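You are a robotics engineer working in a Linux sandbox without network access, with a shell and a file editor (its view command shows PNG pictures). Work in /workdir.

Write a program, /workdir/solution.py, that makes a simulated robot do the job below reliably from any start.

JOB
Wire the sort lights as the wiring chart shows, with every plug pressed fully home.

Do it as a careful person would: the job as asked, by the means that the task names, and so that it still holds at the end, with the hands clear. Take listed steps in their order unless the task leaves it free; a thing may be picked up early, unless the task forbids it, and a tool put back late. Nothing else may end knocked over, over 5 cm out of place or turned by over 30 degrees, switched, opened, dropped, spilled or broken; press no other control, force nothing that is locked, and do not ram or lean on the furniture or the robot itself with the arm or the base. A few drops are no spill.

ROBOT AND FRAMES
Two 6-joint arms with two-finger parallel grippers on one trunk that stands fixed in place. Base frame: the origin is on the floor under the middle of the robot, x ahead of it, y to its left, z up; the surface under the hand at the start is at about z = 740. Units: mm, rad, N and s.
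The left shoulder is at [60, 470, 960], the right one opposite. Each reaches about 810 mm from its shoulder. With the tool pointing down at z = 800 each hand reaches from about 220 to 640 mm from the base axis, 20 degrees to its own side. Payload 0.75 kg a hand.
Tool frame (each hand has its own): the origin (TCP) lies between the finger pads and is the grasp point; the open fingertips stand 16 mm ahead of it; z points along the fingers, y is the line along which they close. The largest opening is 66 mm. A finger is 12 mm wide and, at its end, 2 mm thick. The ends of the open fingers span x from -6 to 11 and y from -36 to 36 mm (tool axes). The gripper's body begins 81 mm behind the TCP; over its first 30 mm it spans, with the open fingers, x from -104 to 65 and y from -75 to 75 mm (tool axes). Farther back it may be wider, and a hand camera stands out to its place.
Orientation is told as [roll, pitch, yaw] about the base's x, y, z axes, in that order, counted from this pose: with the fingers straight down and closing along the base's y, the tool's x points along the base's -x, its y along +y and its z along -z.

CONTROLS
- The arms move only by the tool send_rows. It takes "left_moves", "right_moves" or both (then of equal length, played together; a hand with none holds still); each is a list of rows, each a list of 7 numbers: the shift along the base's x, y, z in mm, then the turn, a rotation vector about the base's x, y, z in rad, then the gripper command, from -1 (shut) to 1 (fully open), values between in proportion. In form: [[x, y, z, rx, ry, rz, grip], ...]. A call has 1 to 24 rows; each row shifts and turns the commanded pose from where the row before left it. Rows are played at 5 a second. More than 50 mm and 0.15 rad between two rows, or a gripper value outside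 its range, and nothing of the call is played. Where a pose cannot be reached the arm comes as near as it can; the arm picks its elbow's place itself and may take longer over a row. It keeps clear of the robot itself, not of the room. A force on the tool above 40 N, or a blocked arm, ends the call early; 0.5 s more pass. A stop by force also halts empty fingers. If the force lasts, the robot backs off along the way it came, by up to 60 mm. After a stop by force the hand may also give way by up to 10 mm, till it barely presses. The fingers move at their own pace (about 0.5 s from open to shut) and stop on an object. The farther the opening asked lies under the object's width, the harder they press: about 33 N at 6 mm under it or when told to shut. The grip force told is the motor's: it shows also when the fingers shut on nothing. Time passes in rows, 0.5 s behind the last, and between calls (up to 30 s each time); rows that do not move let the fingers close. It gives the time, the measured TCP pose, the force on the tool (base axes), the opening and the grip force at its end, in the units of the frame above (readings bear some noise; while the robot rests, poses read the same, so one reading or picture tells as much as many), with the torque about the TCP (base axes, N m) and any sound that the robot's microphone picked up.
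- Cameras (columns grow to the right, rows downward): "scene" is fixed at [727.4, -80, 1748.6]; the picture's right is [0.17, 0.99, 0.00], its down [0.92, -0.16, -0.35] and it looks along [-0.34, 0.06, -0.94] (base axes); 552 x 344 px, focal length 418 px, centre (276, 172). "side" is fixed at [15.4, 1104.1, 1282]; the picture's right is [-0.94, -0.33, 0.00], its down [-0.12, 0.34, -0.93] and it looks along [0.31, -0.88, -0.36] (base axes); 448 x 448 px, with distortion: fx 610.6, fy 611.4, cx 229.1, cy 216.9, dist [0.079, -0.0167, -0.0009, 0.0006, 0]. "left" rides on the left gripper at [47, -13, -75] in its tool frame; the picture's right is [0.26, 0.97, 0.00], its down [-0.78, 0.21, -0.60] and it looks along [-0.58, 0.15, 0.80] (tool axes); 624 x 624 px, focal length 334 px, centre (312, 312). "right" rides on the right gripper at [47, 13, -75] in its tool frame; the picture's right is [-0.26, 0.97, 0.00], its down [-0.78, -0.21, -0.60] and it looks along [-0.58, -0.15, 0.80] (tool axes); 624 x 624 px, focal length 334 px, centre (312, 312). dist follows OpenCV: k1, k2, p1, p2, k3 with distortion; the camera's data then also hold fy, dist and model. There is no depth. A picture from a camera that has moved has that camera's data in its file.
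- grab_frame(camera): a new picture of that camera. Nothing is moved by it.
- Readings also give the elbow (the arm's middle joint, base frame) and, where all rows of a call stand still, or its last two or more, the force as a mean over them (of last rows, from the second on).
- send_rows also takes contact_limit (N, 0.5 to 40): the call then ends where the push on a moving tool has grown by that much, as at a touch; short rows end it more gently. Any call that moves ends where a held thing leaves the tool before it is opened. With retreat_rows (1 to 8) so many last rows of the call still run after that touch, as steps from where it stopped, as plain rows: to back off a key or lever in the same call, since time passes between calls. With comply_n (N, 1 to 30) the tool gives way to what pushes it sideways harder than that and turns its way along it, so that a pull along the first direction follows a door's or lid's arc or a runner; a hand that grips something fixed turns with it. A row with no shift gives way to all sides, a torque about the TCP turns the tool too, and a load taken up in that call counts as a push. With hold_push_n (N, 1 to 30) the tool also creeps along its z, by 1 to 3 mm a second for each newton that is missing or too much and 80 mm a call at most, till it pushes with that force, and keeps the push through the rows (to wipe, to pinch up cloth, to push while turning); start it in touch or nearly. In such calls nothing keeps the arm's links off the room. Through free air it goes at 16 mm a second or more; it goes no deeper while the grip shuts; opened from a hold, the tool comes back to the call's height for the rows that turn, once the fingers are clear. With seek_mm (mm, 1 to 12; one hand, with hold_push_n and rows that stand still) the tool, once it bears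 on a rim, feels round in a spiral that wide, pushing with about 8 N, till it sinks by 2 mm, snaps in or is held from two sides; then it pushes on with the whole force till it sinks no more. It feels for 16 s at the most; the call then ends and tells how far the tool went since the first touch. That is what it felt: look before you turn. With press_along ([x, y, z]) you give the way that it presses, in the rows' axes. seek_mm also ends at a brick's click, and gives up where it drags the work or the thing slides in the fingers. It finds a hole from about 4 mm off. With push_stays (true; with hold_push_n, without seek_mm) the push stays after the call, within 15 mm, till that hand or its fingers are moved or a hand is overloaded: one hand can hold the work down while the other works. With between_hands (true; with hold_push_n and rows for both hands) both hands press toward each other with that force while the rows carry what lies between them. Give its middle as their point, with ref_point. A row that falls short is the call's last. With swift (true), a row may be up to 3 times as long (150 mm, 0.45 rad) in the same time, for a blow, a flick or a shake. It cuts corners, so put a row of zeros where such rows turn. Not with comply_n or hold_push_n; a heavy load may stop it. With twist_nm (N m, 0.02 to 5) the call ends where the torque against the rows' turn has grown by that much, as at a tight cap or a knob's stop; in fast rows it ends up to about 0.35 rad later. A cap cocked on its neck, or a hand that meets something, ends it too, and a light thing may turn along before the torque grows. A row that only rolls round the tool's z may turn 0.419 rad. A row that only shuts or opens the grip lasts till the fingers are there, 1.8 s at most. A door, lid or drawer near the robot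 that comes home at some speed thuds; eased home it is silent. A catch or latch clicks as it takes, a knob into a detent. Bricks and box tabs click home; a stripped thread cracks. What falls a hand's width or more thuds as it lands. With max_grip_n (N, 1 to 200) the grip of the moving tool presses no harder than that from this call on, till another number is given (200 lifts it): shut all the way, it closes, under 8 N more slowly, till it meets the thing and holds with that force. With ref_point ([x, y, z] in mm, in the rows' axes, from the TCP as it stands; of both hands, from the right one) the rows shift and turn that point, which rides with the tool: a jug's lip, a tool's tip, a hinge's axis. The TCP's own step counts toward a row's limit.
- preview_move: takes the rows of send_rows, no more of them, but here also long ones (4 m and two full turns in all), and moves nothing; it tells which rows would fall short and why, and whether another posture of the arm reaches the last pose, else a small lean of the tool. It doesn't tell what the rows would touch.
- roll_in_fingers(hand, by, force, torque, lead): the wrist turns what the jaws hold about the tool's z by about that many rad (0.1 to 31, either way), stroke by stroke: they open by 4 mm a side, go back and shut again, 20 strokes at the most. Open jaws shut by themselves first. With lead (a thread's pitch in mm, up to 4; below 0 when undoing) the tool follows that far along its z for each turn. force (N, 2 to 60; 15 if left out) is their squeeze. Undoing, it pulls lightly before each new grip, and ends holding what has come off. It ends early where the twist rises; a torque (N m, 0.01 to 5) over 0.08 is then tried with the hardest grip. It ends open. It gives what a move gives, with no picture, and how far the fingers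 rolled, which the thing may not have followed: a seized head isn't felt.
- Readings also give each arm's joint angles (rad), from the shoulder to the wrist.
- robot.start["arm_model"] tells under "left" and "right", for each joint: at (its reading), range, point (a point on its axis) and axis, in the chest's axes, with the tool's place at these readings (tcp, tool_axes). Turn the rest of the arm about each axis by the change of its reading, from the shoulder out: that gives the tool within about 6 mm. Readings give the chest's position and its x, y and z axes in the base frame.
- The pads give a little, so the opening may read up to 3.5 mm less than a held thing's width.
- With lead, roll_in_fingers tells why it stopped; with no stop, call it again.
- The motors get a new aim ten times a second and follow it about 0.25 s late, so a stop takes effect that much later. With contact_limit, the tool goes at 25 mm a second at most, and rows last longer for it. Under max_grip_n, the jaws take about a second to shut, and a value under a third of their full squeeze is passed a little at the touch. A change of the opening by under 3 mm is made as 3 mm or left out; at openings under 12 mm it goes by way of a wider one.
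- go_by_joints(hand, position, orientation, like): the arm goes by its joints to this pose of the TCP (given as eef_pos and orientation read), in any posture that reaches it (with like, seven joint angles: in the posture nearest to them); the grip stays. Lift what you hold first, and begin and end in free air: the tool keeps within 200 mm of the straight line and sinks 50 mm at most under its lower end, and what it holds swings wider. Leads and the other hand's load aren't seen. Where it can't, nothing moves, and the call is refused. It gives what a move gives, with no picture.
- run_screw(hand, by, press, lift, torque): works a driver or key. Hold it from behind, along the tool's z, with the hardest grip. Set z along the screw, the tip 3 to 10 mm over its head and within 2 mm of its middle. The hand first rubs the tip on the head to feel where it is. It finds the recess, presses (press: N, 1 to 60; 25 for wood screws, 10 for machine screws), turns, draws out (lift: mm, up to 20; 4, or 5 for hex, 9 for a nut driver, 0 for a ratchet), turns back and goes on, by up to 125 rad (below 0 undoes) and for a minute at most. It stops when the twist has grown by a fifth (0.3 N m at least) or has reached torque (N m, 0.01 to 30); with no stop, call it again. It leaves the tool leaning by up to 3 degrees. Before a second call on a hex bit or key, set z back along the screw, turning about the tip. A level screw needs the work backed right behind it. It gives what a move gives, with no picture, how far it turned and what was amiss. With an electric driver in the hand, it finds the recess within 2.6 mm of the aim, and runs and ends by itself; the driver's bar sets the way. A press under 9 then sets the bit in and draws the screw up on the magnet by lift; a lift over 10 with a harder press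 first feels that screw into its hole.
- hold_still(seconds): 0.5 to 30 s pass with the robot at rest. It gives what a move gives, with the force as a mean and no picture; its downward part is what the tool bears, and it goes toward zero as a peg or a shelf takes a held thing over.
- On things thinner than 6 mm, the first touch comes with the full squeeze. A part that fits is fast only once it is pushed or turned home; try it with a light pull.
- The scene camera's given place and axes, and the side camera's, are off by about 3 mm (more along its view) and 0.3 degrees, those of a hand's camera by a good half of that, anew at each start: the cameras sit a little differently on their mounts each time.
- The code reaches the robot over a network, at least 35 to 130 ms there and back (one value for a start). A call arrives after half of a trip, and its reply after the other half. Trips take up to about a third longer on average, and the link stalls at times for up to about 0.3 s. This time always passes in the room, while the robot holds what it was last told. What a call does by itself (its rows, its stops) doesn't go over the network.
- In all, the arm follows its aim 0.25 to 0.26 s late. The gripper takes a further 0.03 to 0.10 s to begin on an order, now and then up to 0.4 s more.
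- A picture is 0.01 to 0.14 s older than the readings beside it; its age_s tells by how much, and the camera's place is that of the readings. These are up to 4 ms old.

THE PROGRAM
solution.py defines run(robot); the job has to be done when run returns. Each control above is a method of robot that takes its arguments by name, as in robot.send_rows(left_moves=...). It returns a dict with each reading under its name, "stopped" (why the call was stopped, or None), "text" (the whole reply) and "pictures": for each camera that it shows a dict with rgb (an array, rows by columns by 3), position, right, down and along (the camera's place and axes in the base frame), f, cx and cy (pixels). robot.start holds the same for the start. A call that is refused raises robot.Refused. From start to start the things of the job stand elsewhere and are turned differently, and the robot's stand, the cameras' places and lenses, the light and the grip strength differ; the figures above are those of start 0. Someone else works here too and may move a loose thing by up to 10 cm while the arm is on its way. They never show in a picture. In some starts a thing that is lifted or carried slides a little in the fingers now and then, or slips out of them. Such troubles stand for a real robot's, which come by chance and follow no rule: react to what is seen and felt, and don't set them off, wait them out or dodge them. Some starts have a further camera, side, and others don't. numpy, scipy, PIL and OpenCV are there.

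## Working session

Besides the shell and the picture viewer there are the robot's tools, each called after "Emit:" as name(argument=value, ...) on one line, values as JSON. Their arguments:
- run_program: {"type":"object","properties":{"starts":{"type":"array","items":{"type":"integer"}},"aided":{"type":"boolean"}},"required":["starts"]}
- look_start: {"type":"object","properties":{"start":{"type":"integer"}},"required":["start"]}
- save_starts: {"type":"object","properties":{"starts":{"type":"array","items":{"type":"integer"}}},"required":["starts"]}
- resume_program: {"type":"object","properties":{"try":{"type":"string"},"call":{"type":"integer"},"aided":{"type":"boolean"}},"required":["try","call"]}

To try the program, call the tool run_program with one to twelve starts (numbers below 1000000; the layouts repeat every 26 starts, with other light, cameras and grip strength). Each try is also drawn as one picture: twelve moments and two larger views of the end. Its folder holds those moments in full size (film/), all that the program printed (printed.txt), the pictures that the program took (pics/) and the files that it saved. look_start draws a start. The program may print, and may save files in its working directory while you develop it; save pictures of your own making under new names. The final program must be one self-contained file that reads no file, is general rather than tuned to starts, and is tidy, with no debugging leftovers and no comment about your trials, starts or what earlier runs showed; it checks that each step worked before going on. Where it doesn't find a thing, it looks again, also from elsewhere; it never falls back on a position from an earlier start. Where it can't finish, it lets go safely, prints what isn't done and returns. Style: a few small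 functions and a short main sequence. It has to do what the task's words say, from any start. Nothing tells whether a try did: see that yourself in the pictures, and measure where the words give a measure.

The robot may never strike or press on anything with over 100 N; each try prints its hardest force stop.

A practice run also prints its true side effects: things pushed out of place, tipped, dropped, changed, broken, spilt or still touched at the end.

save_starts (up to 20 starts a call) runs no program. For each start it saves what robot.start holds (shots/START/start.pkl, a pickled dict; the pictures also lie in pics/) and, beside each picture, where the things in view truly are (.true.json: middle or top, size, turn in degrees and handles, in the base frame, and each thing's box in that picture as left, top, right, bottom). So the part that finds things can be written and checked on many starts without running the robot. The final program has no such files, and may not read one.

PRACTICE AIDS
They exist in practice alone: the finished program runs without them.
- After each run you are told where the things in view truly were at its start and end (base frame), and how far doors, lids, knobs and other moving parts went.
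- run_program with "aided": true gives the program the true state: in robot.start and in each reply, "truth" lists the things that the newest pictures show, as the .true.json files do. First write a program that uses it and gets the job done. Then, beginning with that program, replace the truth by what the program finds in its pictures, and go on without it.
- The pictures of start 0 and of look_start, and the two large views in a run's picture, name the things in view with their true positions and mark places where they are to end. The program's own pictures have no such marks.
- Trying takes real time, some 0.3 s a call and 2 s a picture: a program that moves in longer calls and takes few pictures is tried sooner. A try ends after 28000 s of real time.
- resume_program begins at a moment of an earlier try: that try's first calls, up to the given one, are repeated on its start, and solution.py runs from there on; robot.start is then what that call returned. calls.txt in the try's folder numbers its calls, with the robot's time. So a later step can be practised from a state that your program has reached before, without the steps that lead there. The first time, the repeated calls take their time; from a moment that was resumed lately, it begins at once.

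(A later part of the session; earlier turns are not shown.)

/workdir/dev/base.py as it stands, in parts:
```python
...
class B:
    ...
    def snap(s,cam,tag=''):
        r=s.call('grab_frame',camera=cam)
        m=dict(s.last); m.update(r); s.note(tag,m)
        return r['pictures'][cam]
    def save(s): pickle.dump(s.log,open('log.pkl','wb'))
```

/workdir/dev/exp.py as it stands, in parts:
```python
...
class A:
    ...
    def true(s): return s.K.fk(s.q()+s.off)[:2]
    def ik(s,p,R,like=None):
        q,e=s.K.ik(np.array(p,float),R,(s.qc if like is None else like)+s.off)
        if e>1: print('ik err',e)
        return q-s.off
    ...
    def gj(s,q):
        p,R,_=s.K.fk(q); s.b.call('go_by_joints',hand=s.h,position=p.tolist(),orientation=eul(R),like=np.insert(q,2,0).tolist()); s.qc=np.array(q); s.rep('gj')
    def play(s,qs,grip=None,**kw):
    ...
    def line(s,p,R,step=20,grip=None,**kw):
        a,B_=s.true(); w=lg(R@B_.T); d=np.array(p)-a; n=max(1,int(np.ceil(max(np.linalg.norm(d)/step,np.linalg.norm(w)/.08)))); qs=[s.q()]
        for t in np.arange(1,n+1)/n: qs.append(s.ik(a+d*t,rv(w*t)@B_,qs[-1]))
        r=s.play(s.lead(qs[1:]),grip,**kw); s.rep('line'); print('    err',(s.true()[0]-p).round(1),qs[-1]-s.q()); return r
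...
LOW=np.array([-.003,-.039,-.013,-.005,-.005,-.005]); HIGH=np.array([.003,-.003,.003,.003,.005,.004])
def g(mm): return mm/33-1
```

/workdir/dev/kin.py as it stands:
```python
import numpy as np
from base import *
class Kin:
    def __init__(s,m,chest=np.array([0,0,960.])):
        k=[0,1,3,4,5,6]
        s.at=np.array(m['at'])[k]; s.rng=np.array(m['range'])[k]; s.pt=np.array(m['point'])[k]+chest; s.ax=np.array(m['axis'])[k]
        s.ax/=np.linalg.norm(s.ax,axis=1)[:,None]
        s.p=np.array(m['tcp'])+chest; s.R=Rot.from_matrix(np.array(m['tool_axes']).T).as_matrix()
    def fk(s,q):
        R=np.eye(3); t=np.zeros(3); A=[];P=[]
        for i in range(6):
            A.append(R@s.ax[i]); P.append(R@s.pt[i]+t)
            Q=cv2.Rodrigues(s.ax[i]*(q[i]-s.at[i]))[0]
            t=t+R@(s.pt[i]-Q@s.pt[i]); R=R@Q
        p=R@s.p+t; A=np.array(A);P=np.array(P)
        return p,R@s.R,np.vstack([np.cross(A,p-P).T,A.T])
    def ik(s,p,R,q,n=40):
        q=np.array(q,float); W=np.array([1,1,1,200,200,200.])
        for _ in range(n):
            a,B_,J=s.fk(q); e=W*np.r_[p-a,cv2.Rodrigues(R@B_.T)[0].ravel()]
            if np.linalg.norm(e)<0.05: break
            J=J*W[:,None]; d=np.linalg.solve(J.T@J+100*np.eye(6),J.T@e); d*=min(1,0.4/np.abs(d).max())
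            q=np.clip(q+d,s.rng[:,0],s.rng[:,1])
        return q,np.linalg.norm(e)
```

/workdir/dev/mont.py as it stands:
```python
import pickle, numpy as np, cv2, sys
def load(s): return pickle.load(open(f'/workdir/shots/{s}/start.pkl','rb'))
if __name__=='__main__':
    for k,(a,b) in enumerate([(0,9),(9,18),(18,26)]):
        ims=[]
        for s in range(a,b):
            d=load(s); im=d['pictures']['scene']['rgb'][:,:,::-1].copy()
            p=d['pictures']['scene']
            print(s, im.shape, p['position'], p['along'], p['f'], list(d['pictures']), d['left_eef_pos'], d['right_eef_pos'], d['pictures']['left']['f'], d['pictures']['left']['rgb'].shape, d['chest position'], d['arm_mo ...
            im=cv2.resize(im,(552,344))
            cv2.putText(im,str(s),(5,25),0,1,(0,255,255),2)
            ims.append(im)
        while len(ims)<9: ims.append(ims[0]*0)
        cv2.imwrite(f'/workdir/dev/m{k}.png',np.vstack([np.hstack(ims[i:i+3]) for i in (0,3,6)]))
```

Emit:
resume_program(try="008_start0", call=39)

```text
start 0: the program ran to its end; ended at 53 s after 19 calls; force stops 1, the hardest at 41 N; side effects: light lead3 b is still touched; picture: runs/010_start0/film.png
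truly, at the start (base frame, mm): power lead middle [345.0, 251.0, 743.0]; power plug middle [450.0, 263.0, 746.0], turned -98.0 degrees; power plug middle [443.0, 211.0, 746.0], turned -98.0 degrees; scanner lead middle [327.0, -27.0, 743.0]; scanner plug middle [425.0, 13.0, 746.0], turned -82.0 degrees; scanner plug middle [432.0, -39.0, 746.0], turned -82.0 degrees; link lead middle [302.0, 339.0, 743.0]; link plug middle [408.0, 353.0, 747.0], turned -96.0 degrees; link plug middle [403.0, 302.0, 747.0], turned -96.0 degrees; link lead middle [323.0, 94.0, 743.0]; link plug middle [420.0, 139.0, 747.0], turned -79.0 degrees; link plug middle [430.0, 88.0, 747.0], turned -79.0 degrees; link lead middle [288.0, -156.0, 745.0]; link plug middle [379.0, -95.0, 747.0], turned -70.0 degrees; link plug middle [395.0, -153.0, 750.0], turned -72.0 degrees; link lead middle [366.0, -184.0, 743.0]
truly, at the end (base frame, mm): power lead middle [345.0, 251.0, 743.0]; power plug middle [450.0, 263.0, 746.0], turned -98.0 degrees; power plug middle [443.0, 211.0, 746.0], turned -98.0 degrees; scanner lead middle [327.0, -27.0, 743.0]; scanner plug middle [425.0, 13.0, 746.0], turned -82.0 degrees; scanner plug middle [432.0, -39.0, 746.0], turned -82.0 degrees; link lead middle [302.0, 339.0, 743.0]; link plug middle [408.0, 353.0, 747.0], turned -96.0 degrees; link plug middle [403.0, 302.0, 747.0], turned -96.0 degrees; link lead middle [592.0, 68.0, 811.0]; link plug middle [494.0, 123.0, 762.0], turned 87.0 degrees; link plug middle [556.0, 92.0, 797.0], turned 90.0 degrees; link lead middle [288.0, -156.0, 745.0]; link plug middle [379.0, -95.0, 747.0], turned -70.0 degrees; link plug middle [395.0, -153.0, 750.0], turned -72.0 degrees; link lead middle [366.0, -184.0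, 743.0]
0.011 -0.012  0.011] F [-7.5, 6.9, 4.8] op 16.0 33.2 None 45.3 ['stops so far: 1, the hardest at 42 N']
[ 0.86   0.824  1.354 -1.079  0.646 -1.562]
push [536.   91.9 804.9] z [ 0.71  0.01 -0.71] cmd-q [-0.003 -0.011 -0.008 -0.006 -0.01   0.002] F [-11.4, 8.1, 7.8] op 16.0 33.5 None 46.0 ['stops so far: 1, the hardest at 42 N']
[ 0.86   0.826  1.354 -1.084  0.644 -1.553]
push [536.2  91.5 805. ] z [ 0.71  0.   -0.71] cmd-q [-0.003 -0.011 -0.008 -0.004 -0.008  0.001] F [-13.2, 8.2, 10.1] op 16.0 33.6 None 46.9 ['stops so far: 1, the hardest at 42 N']
[ 0.86   0.826  1.354 -1.086  0.642 -1.552]
push [536.5  91.4 804.9] z [ 0.71  0.   -0.71] cmd-q [-0.003 -0.012 -0.008  0.001 -0.007 -0.005] F [-14.1, 7.3, 11.1] op 15.8 32.8 None 47.7 ['stops so far: 1, the hardest at 42 N']
[ 0.86   0.827  1.354 -1.091  0.641 -1.546]
push [536.9  91.3 805.3] z [ 0.71  0.   -0.7 ] cmd-q [-0.003 -0.012 -0.008  0.006 -0.007 -0.013] F [-13.8, 7.3, 12.4] op 15.8 33.0 None 48.5 ['stops so far: 1, the hardest at 42 N']
[ 0.86   0.827  1.354 -1.096  0.641 -1.538]
push [537.1  91.5 804.5] z [ 0.71  0.   -0.7 ] cmd-q [-0.003 -0.014 -0.008  0.011 -0.007 -0.019] F [-16.6, 8.9, 15.1] op 15.8 33.2 None 49.2 ['stops so far: 1, the hardest at 42 N']
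[ 0.86   0.829  1.354 -1.101  0.641 -1.532]
push [536.9  90.5 805.1] z [ 0.71  0.   -0.7 ] cmd-q [-0.005 -0.014 -0.008  0.017 -0.007 -0.024] F [-20.3, 13.3, 17.4] op 15.8 33.1 None 50.0 ['stops so far: 1, the hardest at 42 N']
[ 0.862  0.829  1.354 -1.107  0.641 -1.527]
push [536.9  90.7 804.1] z [ 0.71  0.   -0.7 ] cmd-q [-0.005 -0.016 -0.008  0.02  -0.007 -0.029] F [-22.4, 15.2, 19.9] op 16.0 32.5 None 50.8 ['stops so far: 1, the hardest at 42 N']
[ 0.862  0.831  1.354 -1.11   0.641 -1.522]
push [537.3  90.7 804.5] z [ 0.72  0.   -0.7 ] cmd-q [-0.005 -0.016 -0.008  0.024 -0.007 -0.031] F [-25.4, 17.6, 21.7] op 15.8 33.2 None 51.5 ['stops so far: 1, the hardest at 42 N']
[ 0.862  0.831  1.354 -1.114  0.641 -1.52 ]
push [536.8  91.1 804.8] z [ 0.72  0.01 -0.7 ] cmd-q [-0.007 -0.016 -0.008  0.027 -0.014 -0.036] F [-4.8, 2.0, 4.7] op 15.8 33.5 stopped in row 1 (left hand): the force on the tool passed its limit at 41 N (the readings are from after the stop); the commanded pose is now the measured one 52.5 ['stops so far: 2, the hardest at 42 N', 'stopped in row 1 (left hand): the force on the tool passed its limit at 41 N (the readings are from after the stop); the commanded pose is now the measured one']
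[ 0.864  0.831  1.354 -1.117  0.648 -1.515]
```

```bash
cd /workdir; cat runs/010_start0/calls.txt | sed -n 40,48p; cat > solution.py <<'EOF'
import sys; sys.path.insert(0,'/workdir/dev')
from exp import *
from mont import load
def run(robot):
    b=B(robot); M=load(0)['arm_model']
    L=A(b,'left',M); Rr=A(b,'right',M); L.grip=-1
    Rr.gj(Rr.ik([330,-200,900],T(70,50),[1.2,.5,2,1.4,-.5,0]))
    L.play([L.qc]*3,grip=g(30))
    p,R=L.true()
    L.line(p-R[:,2]*40,R,step=8); R2=T(0,45,180)
    L.gj(L.ik([536,91.3,840],R2))
    L.line([537,91.3,808],R2,step=5)
    L.play([L.qc]*3,grip=-1); q0=L.q()+(LOW+HIGH)/2; data=[]
    for j,d in enumerate([.012,.04,.02,.06,.04,.06]):
        for k in (1,-1,0):
            q=q0.copy(); q[j]+=k*d
            r=L.play([q]*4); J=L.K.fk(L.q())[2]; tau=J.T@np.r_[np.array(r['left_force'])/1000,r['left_ft_torque']]
            print(j+1,k,'lead',L.qc-L.q(),'tau',tau.round(2),r['left_force'],r['stopped']); data.append((L.qc-L.q(),tau,L.q(),r['left_force'],r['left_ft_torque']))
            if r['stopped']: return
    pickle.dump(data,open('d.pkl','wb'))
EOF
```

```text
40 37.3 s go_by_joints
41 38.7 s send_rows
42 40.4 s send_rows
43 41.4 s go_by_joints
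44 43.0 s send_rows
45 43.1 s grab_frame
46 44.5 s send_rows
47 44.5 s grab_frame
48 45.3 s send_rows
```

Emit:
resume_program(try="008_start0", call=39)

```text
start 0: the program ran to its end; ended at 69 s after 24 calls; force stops 0; side effects: light lead3 b is still touched; picture: runs/011_start0/film.png
truly, at the start (base frame, mm): power lead middle [345.0, 251.0, 743.0]; power plug middle [450.0, 263.0, 746.0], turned -98.0 degrees; power plug middle [443.0, 211.0, 746.0], turned -98.0 degrees; scanner lead middle [327.0, -27.0, 743.0]; scanner plug middle [425.0, 13.0, 746.0], turned -82.0 degrees; scanner plug middle [432.0, -39.0, 746.0], turned -82.0 degrees; link lead middle [302.0, 339.0, 743.0]; link plug middle [408.0, 353.0, 747.0], turned -96.0 degrees; link plug middle [403.0, 302.0, 747.0], turned -96.0 degrees; link lead middle [323.0, 94.0, 743.0]; link plug middle [420.0, 139.0, 747.0], turned -79.0 degrees; link plug middle [430.0, 88.0, 747.0], turned -79.0 degrees; link lead middle [288.0, -156.0, 745.0]; link plug middle [379.0, -95.0, 747.0], turned -70.0 degrees; link plug middle [395.0, -153.0, 750.0], turned -72.0 degrees; link lead middle [366.0, -184.0, 743.0]
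truly, at the end (base frame, mm): power lead middle [345.0, 251.0, 743.0]; power plug middle [450.0, 263.0, 746.0], turned -98.0 degrees; power plug middle [443.0, 211.0, 746.0], turned -98.0 degrees; scanner lead middle [327.0, -27.0, 743.0]; scanner plug middle [425.0, 13.0, 746.0], turned -82.0 degrees; scanner plug middle [432.0, -39.0, 746.0], turned -82.0 degrees; link lead middle [302.0, 339.0, 743.0]; link plug middle [408.0, 353.0, 747.0], turned -96.0 degrees; link plug middle [403.0, 302.0, 747.0], turned -96.0 degrees; link lead middle [592.0, 68.0, 811.0]; link plug middle [494.0, 123.0, 762.0], turned 87.0 degrees; link plug middle [555.0, 92.0, 797.0], turned 90.0 degrees; link lead middle [288.0, -156.0, 745.0]; link plug middle [379.0, -95.0, 747.0], turned -70.0 degrees; link plug middle [395.0, -153.0, 750.0], turned -72.0 degrees; link lead middle [366.0, -184.0, 743.0]
0.002 -0.008 -0.011  0.003  0.001 -0.003] F [-7.4, 8.4, 1.7] op 30.0 0.0 None 41.5 ['stops so far: 1, the hardest at 42 N']
line [536.9  92.4 806.1] z [ 0.71  0.   -0.71] cmd-q [-0.002 -0.005 -0.016 -0.001 -0.003  0.002] F [-5.4, 5.0, 2.4] op 30.0 0.1 None 43.1 ['stops so far: 1, the hardest at 42 N']
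    err [-0.1  1.1 -1.9] [ 0.001 -0.002 -0.003  0.004  0.002 -0.002]
1 1 lead [ 0.012 -0.021 -0.003 -0.001  0.    -0.   ] tau [-1.49 -2.02 -1.62 -0.52  0.01  0.01] [3.5, 0.5, 2.7] None
1 -1 lead [-0.012 -0.021 -0.005 -0.001  0.    -0.   ] tau [ 2.75 -1.74 -2.1  -0.27 -0.98 -0.04] [0.5, -6.6, 1.9] None
1 0 lead [ 0.    -0.021 -0.005 -0.003  0.    -0.   ] tau [ 0.38 -1.9  -1.14 -0.29 -0.07  0.  ] [-0.4, -0.5, 3.0] None
2 1 lead [-0.002  0.017 -0.005  0.006  0.    -0.005] tau [-0.03 -6.64 -3.02 -0.72  0.45  0.03] [-2.6, 2.2, 11.8] None
2 -1 lead [ 0.    -0.059 -0.005 -0.006  0.002 -0.   ] tau [ 0.6   4.53 -1.43 -0.24 -2.16  0.01] [13.1, -12.2, -11.9] None
2 0 lead [ 0.    -0.019 -0.005 -0.004  0.002 -0.005] tau [ 0.13  1.45  0.2   0.1  -0.61 -0.02] [2.2, -1.6, -3.2] None
3 1 lead [ 0.    -0.018  0.008  0.01   0.007 -0.009] tau [ 0.78 -3.61 -6.09 -1.4  -2.26  0.08] [12.6, -11.8, 1.1] None
3 -1 lead [ 0.    -0.019 -0.025 -0.003  0.002 -0.005] tau [-0.53  3.52  4.84  0.99  1.38 -0.1 ] [-9.0, 9.0, -2.8] None
3 0 lead [ 0.    -0.019 -0.005 -0.003  0.002 -0.   ] tau [-0.16 -0.64 -1.46 -0.3  -0.39  0.1 ] [3.7, -3.1, -0.2] None
4 1 lead [ 0.005 -0.018  0.002  0.017  0.003  0.005] tau [-1.35 -2.41 -2.14 -0.93 -0.17 -0.15] [4.2, -0.1, 2.8] None
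4 -1 lead [-0.007 -0.023 -0.01  -0.028 -0.004 -0.005] tau [ 1.77  1.47  1.2   0.86 -0.06  0.28] [-3.7, -1.7, -1.7] None
4 0 lead [-0.003 -0.023 -0.007  0.015 -0.002 -0.   ] tau [-0.17 -1.37 -1.19 -0.39 -0.02  0.01] [1.4, -1.0, 1.7] None
5 1 lead [-0.007 -0.023 -0.007  0.015  0.026 -0.017] tau [ 0.79  0.41 -2.76 -0.43 -2.19  0.19] [9.1, -8.4, -4.6] None
5 -1 lead [ 0.004 -0.019 -0.012  0.008 -0.021 -0.007] tau [ 0.85 -3.61  0.13 -0.1   1.6  -0.15] [-8.6, 4.1, 9.0] None
5 0 lead [ 0.002 -0.018 -0.012  0.004  0.016 -0.003] tau [ 0.59 -0.98 -1.89 -0.39 -1.    0.05] [3.7, -3.9, -0.2] None
6 1 lead [ 0.    -0.018 -0.012  0.006  0.007  0.009] tau [-0.19  1.55  0.49 -0.16 -0.46 -0.27] [2.1, -0.3, -3.1] None
6 -1 lead [ 0.    -0.018 -0.008 -0.004  0.007 -0.023] tau [-0.48 -0.01  0.51  0.25  0.22  0.26] [-1.8, 2.5, 0.1] None
6 0 lead [ 0.    -0.018 -0.008 -0.003  0.005  0.002] tau [ 0.06  0.59  0.18  0.11 -0.28  0.01] [0.6, -0.3, -1.2] None
```

```bash
cd /workdir; cat > solution.py <<'EOF'
import sys; sys.path.insert(0,'/workdir/dev')
from exp import *
from mont import load
def run(robot):
    b=B(robot); M=load(0)['arm_model']
    L=A(b,'left',M); Rr=A(b,'right',M); L.grip=-1; L.rep=lambda t:None
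    Rr.gj(Rr.ik([330,-200,900],T(70,50),[1.2,.5,2,1.4,-.5,0]))
    L.play([L.qc]*3,grip=g(30))
    p,R=L.true()
    L.line(p-R[:,2]*40,R,step=8); R2=T(0,45,180)
    L.gj(L.ik([536,91.3,840],R2))
    L.line([537,91.3,808],R2,step=5)
    L.play([L.qc]*3,grip=-1); kp=np.array([175,200,300,40,80,16.]); mid=(LOW+HIGH)/2
    b.snap('left')
    for f in (5,10,15,20,24,28,32,35):
        J=L.K.fk(L.q())[2]; F=np.array([0,0,-f]); W=np.r_[F/1000,np.cross([.012,0,0],F)]
        r=L.play([L.q()+mid+J.T@W/kp]*4)
        print(f,L.true()[0].round(1),'lead',L.qc-L.q(),r['left_force'],r['left_ft_torque'],r['stopped'],[l for l in r['text'].split('\n') if not l.startswith(('left','right','chest','time','stops'))])
        if r['stopped']: break
    b.snap('left'); b.save()
EOF
```

```text
(no output)
```

Emit:
resume_program(try="008_start0", call=39)

```text
start 0: the program ran to its end; ended at 55 s after 16 calls; force stops 0; side effects: light lead3 b is still touched; picture: runs/012_start0/film.png
truly, at the start (base frame, mm): power lead middle [345.0, 251.0, 743.0]; power plug middle [450.0, 263.0, 746.0], turned -98.0 degrees; power plug middle [443.0, 211.0, 746.0], turned -98.0 degrees; scanner lead middle [327.0, -27.0, 743.0]; scanner plug middle [425.0, 13.0, 746.0], turned -82.0 degrees; scanner plug middle [432.0, -39.0, 746.0], turned -82.0 degrees; link lead middle [302.0, 339.0, 743.0]; link plug middle [408.0, 353.0, 747.0], turned -96.0 degrees; link plug middle [403.0, 302.0, 747.0], turned -96.0 degrees; link lead middle [323.0, 94.0, 743.0]; link plug middle [420.0, 139.0, 747.0], turned -79.0 degrees; link plug middle [430.0, 88.0, 747.0], turned -79.0 degrees; link lead middle [288.0, -156.0, 745.0]; link plug middle [379.0, -95.0, 747.0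], turned -70.0 degrees; link plug middle [395.0, -153.0, 750.0], turned -72.0 degrees; link lead middle [366.0, -184.0, 743.0]
truly, at the end (base frame, mm): power lead middle [345.0, 251.0, 743.0]; power plug middle [450.0, 263.0, 746.0], turned -98.0 degrees; power plug middle [443.0, 211.0, 746.0], turned -98.0 degrees; scanner lead middle [327.0, -27.0, 743.0]; scanner plug middle [425.0, 13.0, 746.0], turned -82.0 degrees; scanner plug middle [432.0, -39.0, 746.0], turned -82.0 degrees; link lead middle [302.0, 339.0, 743.0]; link plug middle [408.0, 353.0, 747.0], turned -96.0 degrees; link plug middle [403.0, 302.0, 747.0], turned -96.0 degrees; link lead middle [591.0, 69.0, 811.0]; link plug middle [493.0, 123.0, 763.0], turned 85.0 degrees; link plug middle [555.0, 93.0, 794.0], turned 90.0 degrees; link lead middle [288.0, -156.0, 745.0]; link plug middle [379.0, -95.0, 747.0], turned -70.0 degrees; link plug middle [395.0, -153.0, 750.0], turned -72.0 degrees; link lead middle [366.0, -184.0, 743.0]
gj [ 329.5 -199.   890.8] z [ 0.25  0.71 -0.66] cmd-q [-0.003 -0.03   0.005 -0.005 -0.     0.005] F [5.2, 3.4, -3.2] op 65.9 0.1 None 37.3 ['stops so far: 1, the hardest at 42 N']
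    err [ 3.  -2.8  9. ] [ 0.001  0.011  0.007  0.002  0.002 -0.007]
    err [-0.2  2.1 -3. ] [ 0.003 -0.002 -0.005 -0.001  0.004  0.001]
5 [537.2  92.7 805.7] lead [ 0.    -0.006  0.001  0.011 -0.    -0.001] [-1.0, -0.3, 5.6] [-0.08, -0.12, -0.1] None []
10 [537.1  92.8 805.5] lead [ 0.     0.01   0.007  0.02  -0.001 -0.004] [3.6, -3.9, 10.3] [0.11, -0.35, 0.06] None []
15 [537.1  93.  804.5] lead [ 0.002  0.025  0.01   0.034  0.006 -0.009] [6.8, -3.6, 14.2] [-0.16, -0.41, -0.15] None []
20 [536.6  92.7 803.6] lead [0.001 0.04  0.019 0.035 0.003 0.   ] [5.1, -4.5, 20.5] [0.09, -0.56, 0.09] None []
24 [535.9  92.2 802.9] lead [ 0.     0.053  0.023  0.045  0.002 -0.003] [6.5, -6.7, 25.2] [0.17, -0.55, -0.03] None []
28 [536.   92.7 801.6] lead [0.004 0.065 0.028 0.046 0.006 0.004] [7.2, -6.1, 27.2] [0.22, -0.6, -0.07] None ['heard: snap']
32 [535.9  92.4 800.8] lead [0.002 0.077 0.033 0.06  0.006 0.01 ] [7.1, -6.7, 34.7] [0.25, -0.64, -0.05] None []
35 [535.3  92.2 800.2] lead [0.    0.087 0.036 0.069 0.002 0.003] [9.7, -5.6, 36.0] [0.25, -0.67, -0.14] None []
```

```bash
cd /workdir; ls; ls dev runs; cat dev/base.py dev/kin.py dev/exp.py
```

```text
dev
pics
runs
shots
solution.py
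start0
dev:
__pycache__
a.png
ba.pkl
base.py
c0.py
cal.pkl
cal0.py
cal1.py
exp.py
kin.py
m0.png
m1.png
m2.png
mont.py
ortho.py
rowfit0.py
v.py

runs:
003_start0
004_start0
005_start0
005_start5
006_start0
007_start0
008_start0
009_start0
010_start0
011_start0
012_start0
import numpy as np, cv2, time, pickle
from scipy.spatial.transform import Rotation as Rot
R0=np.diag([-1.,1,-1])
def rv(v): return Rot.from_rotvec(v).as_matrix()
def lg(R): return Rot.from_matrix(R).as_rotvec()
def ori(e): return Rot.from_euler('xyz',e).as_matrix()@R0
def T(yaw=0,tilt=0,roll=0):
    return rv([0,0,np.radians(yaw)])@rv([0,-np.radians(tilt),0])@R0@rv([0,0,np.radians(roll)])
class B:
    def __init__(s,robot):
        s.r=robot; s.last=robot.start; s.grip={'left':1.,'right':1.}; s.log=[]; s.t0=time.time()
    def pose(s,h): return np.array(s.last[h+'_eef_pos'],float),ori(s.last[h+'_orientation'])
    def note(s,tag,r):
        s.log.append((tag,{k:(v if k!='pictures' else {c:dict(p) for c,p in v.items()}) for k,v in r.items()}))
    def call(s,name,**kw):
        t=time.time(); r=getattr(s.r,name)(**kw)
        if 'left_eef_pos' in r: s.last=r
        s.dt=time.time()-t
        return r
    def rows(s,h,p,R,grip=None,step=30,ang=0.12,n=None):
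        p0,Ra=s.pose(h); d=np.array(p)-p0; w=lg(R@Ra.T)
        if grip is not None: s.grip[h]=grip
        n=n or max(1,int(np.ceil(max(np.linalg.norm(d)/step,np.linalg.norm(w)/ang))))
        return [[*map(float,d/n),*map(float,w/n),float(s.grip[h])] for _ in range(n)]
    def go(s,h,p,R,grip=None,step=30,ang=0.12,n=None,**kw):
        rows=s.rows(h,p,R,grip,step,ang,n)
        for i in range(0,len(rows),24):
            r=s.call('send_rows',**{h+'_moves':rows[i:i+24]},**kw)
            if r['stopped']: break
        q,Q=s.pose(h)
        print(h,'go',np.round(p),'err',np.round(q-p,1),np.round(np.degrees(lg(Q@R.T)),1),'F',r[h+'_force'],r['stopped'],'t',r['time_s'],'real %.1f'%s.dt,list(r.get('pictures',{})))
        return r
    def snap(s,cam,tag=''):
        r=s.call('grab_frame',camera=cam)
        m=dict(s.last); m.update(r); s.note(tag,m)
        return r['pictures'][cam]
    def save(s): pickle.dump(s.log,open('log.pkl','wb'))
import numpy as np
from base import *
class Kin:
    def __init__(s,m,chest=np.array([0,0,960.])):
        k=[0,1,3,4,5,6]
        s.at=np.array(m['at'])[k]; s.rng=np.array(m['range'])[k]; s.pt=np.array(m['point'])[k]+chest; s.ax=np.array(m['axis'])[k]
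        s.ax/=np.linalg.norm(s.ax,axis=1)[:,None]
        s.p=np.array(m['tcp'])+chest; s.R=Rot.from_matrix(np.array(m['tool_axes']).T).as_matrix()
    def fk(s,q):
        R=np.eye(3); t=np.zeros(3); A=[];P=[]
        for i in range(6):
            A.append(R@s.ax[i]); P.append(R@s.pt[i]+t)
            Q=cv2.Rodrigues(s.ax[i]*(q[i]-s.at[i]))[0]
            t=t+R@(s.pt[i]-Q@s.pt[i]); R=R@Q
        p=R@s.p+t; A=np.array(A);P=np.array(P)
        return p,R@s.R,np.vstack([np.cross(A,p-P).T,A.T])
    def ik(s,p,R,q,n=40):
        q=np.array(q,float); W=np.array([1,1,1,200,200,200.])
        for _ in range(n):
            a,B_,J=s.fk(q); e=W*np.r_[p-a,cv2.Rodrigues(R@B_.T)[0].ravel()]
            if np.linalg.norm(e)<0.05: break
            J=J*W[:,None]; d=np.linalg.solve(J.T@J+100*np.eye(6),J.T@e); d*=min(1,0.4/np.abs(d).max())
            q=np.clip(q+d,s.rng[:,0],s.rng[:,1])
        return q,np.linalg.norm(e)
from kin import *
np.set_printoptions(precision=3,suppress=True,linewidth=200)
def eul(R): return Rot.from_matrix(R@R0).as_euler('xyz').tolist()
OFF={'left':np.radians([-0.71,0.06,0.25,2.44,1.26,1.24]),'right':np.radians([-0.29,0.16,0.41,1.08,1.09,1.32])}
BAND=np.array([.004,.015,.005,.004,.003,.004])
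class A:
    def __init__(s,b,h,model):
        s.b=b; s.h=h; s.K=Kin(model[h]); s.off=OFF[h]; s.qc=s.q(); s.grip=1.
    def q(s): return np.array(s.b.last[s.h+'_joint angles'])[[0,1,3,4,5,6]]
    def true(s): return s.K.fk(s.q()+s.off)[:2]
    def ik(s,p,R,like=None):
        q,e=s.K.ik(np.array(p,float),R,(s.qc if like is None else like)+s.off)
        if e>1: print('ik err',e)
        return q-s.off
    def rep(s,tag):
        r=s.b.last; p,R=s.true(); print(tag,p.round(1),'z',R[:,2].round(2),'cmd-q',s.qc-s.q(),'F',r[s.h+'_force'],'op',r[s.h+'_opening'],r[s.h+'_grip_force'],r['stopped'],r['time_s'],[l for l in r['text'].split('\n') if not l.startswith(('left','right','chest','time'))])
    def gj(s,q):
        p,R,_=s.K.fk(q); s.b.call('go_by_joints',hand=s.h,position=p.tolist(),orientation=eul(R),like=np.insert(q,2,0).tolist()); s.qc=np.array(q); s.rep('gj')
    def play(s,qs,grip=None,**kw):
        if grip is not None: s.grip=grip
        rows=[]; p,R,_=s.K.fk(s.qc)
        for q in qs:
            a,B_,_=s.K.fk(q); rows.append([*(a-p).tolist(),*lg(B_@R.T).tolist(),s.grip]); p,R=a,B_
        for i in range(0,len(rows),24):
            r=s.b.call('send_rows',**{s.h+'_moves':rows[i:i+24]},**kw)
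            if r['stopped']: break
        s.qc=np.array(qs[-1]); return r
    def lead(s,qs):
        q0=s.q(); out=[]; l=np.clip(s.qc-q0,LOW,HIGH); prev=q0
        for q in qs:
            d=q-prev; l=np.where(d>2e-4,HIGH,np.where(d<-2e-4,LOW,l)); out.append(q+l); prev=q
        return out
    def line(s,p,R,step=20,grip=None,**kw):
        a,B_=s.true(); w=lg(R@B_.T); d=np.array(p)-a; n=max(1,int(np.ceil(max(np.linalg.norm(d)/step,np.linalg.norm(w)/.08)))); qs=[s.q()]
        for t in np.arange(1,n+1)/n: qs.append(s.ik(a+d*t,rv(w*t)@B_,qs[-1]))
        r=s.play(s.lead(qs[1:]),grip,**kw); s.rep('line'); print('    err',(s.true()[0]-p).round(1),qs[-1]-s.q()); return r
    def joint(s,q,grip=None,**kw):
        a,B_,_=s.K.fk(s.q()); p,R,_=s.K.fk(q); n=max(1,int(np.ceil(max(np.linalg.norm(p-a)/20,abs(q-s.q()).max()/.09))))
        r=s.play(s.lead([s.q()+(q-s.q())*t for t in np.arange(1,n+1)/n]),grip,**kw); s.rep('joint'); return r
    def settle(s,p,R,n=3):
        q=s.ik(p,R)
        for i in range(n):
            e=q-s.q(); a,B_=s.true()
            if np.linalg.norm(a-p)<1 and abs(e).max()<.012: break
            lead=s.qc-s.q(); act=abs(e)>[.001,.0015,.0015,.004,.003,.004]
            new=np.where(e>0,np.maximum(lead,HIGH),np.minimum(lead,LOW))
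            s.play([np.where(act,s.q()+e+new,s.qc)]); print('  settle',e,'->',q-s.q(),s.qc-s.q(),(s.true()[0]-p).round(1))
LOW=np.array([-.003,-.039,-.013,-.005,-.005,-.005]); HIGH=np.array([.003,-.003,.003,.003,.005,.004])
def g(mm): return mm/33-1
```

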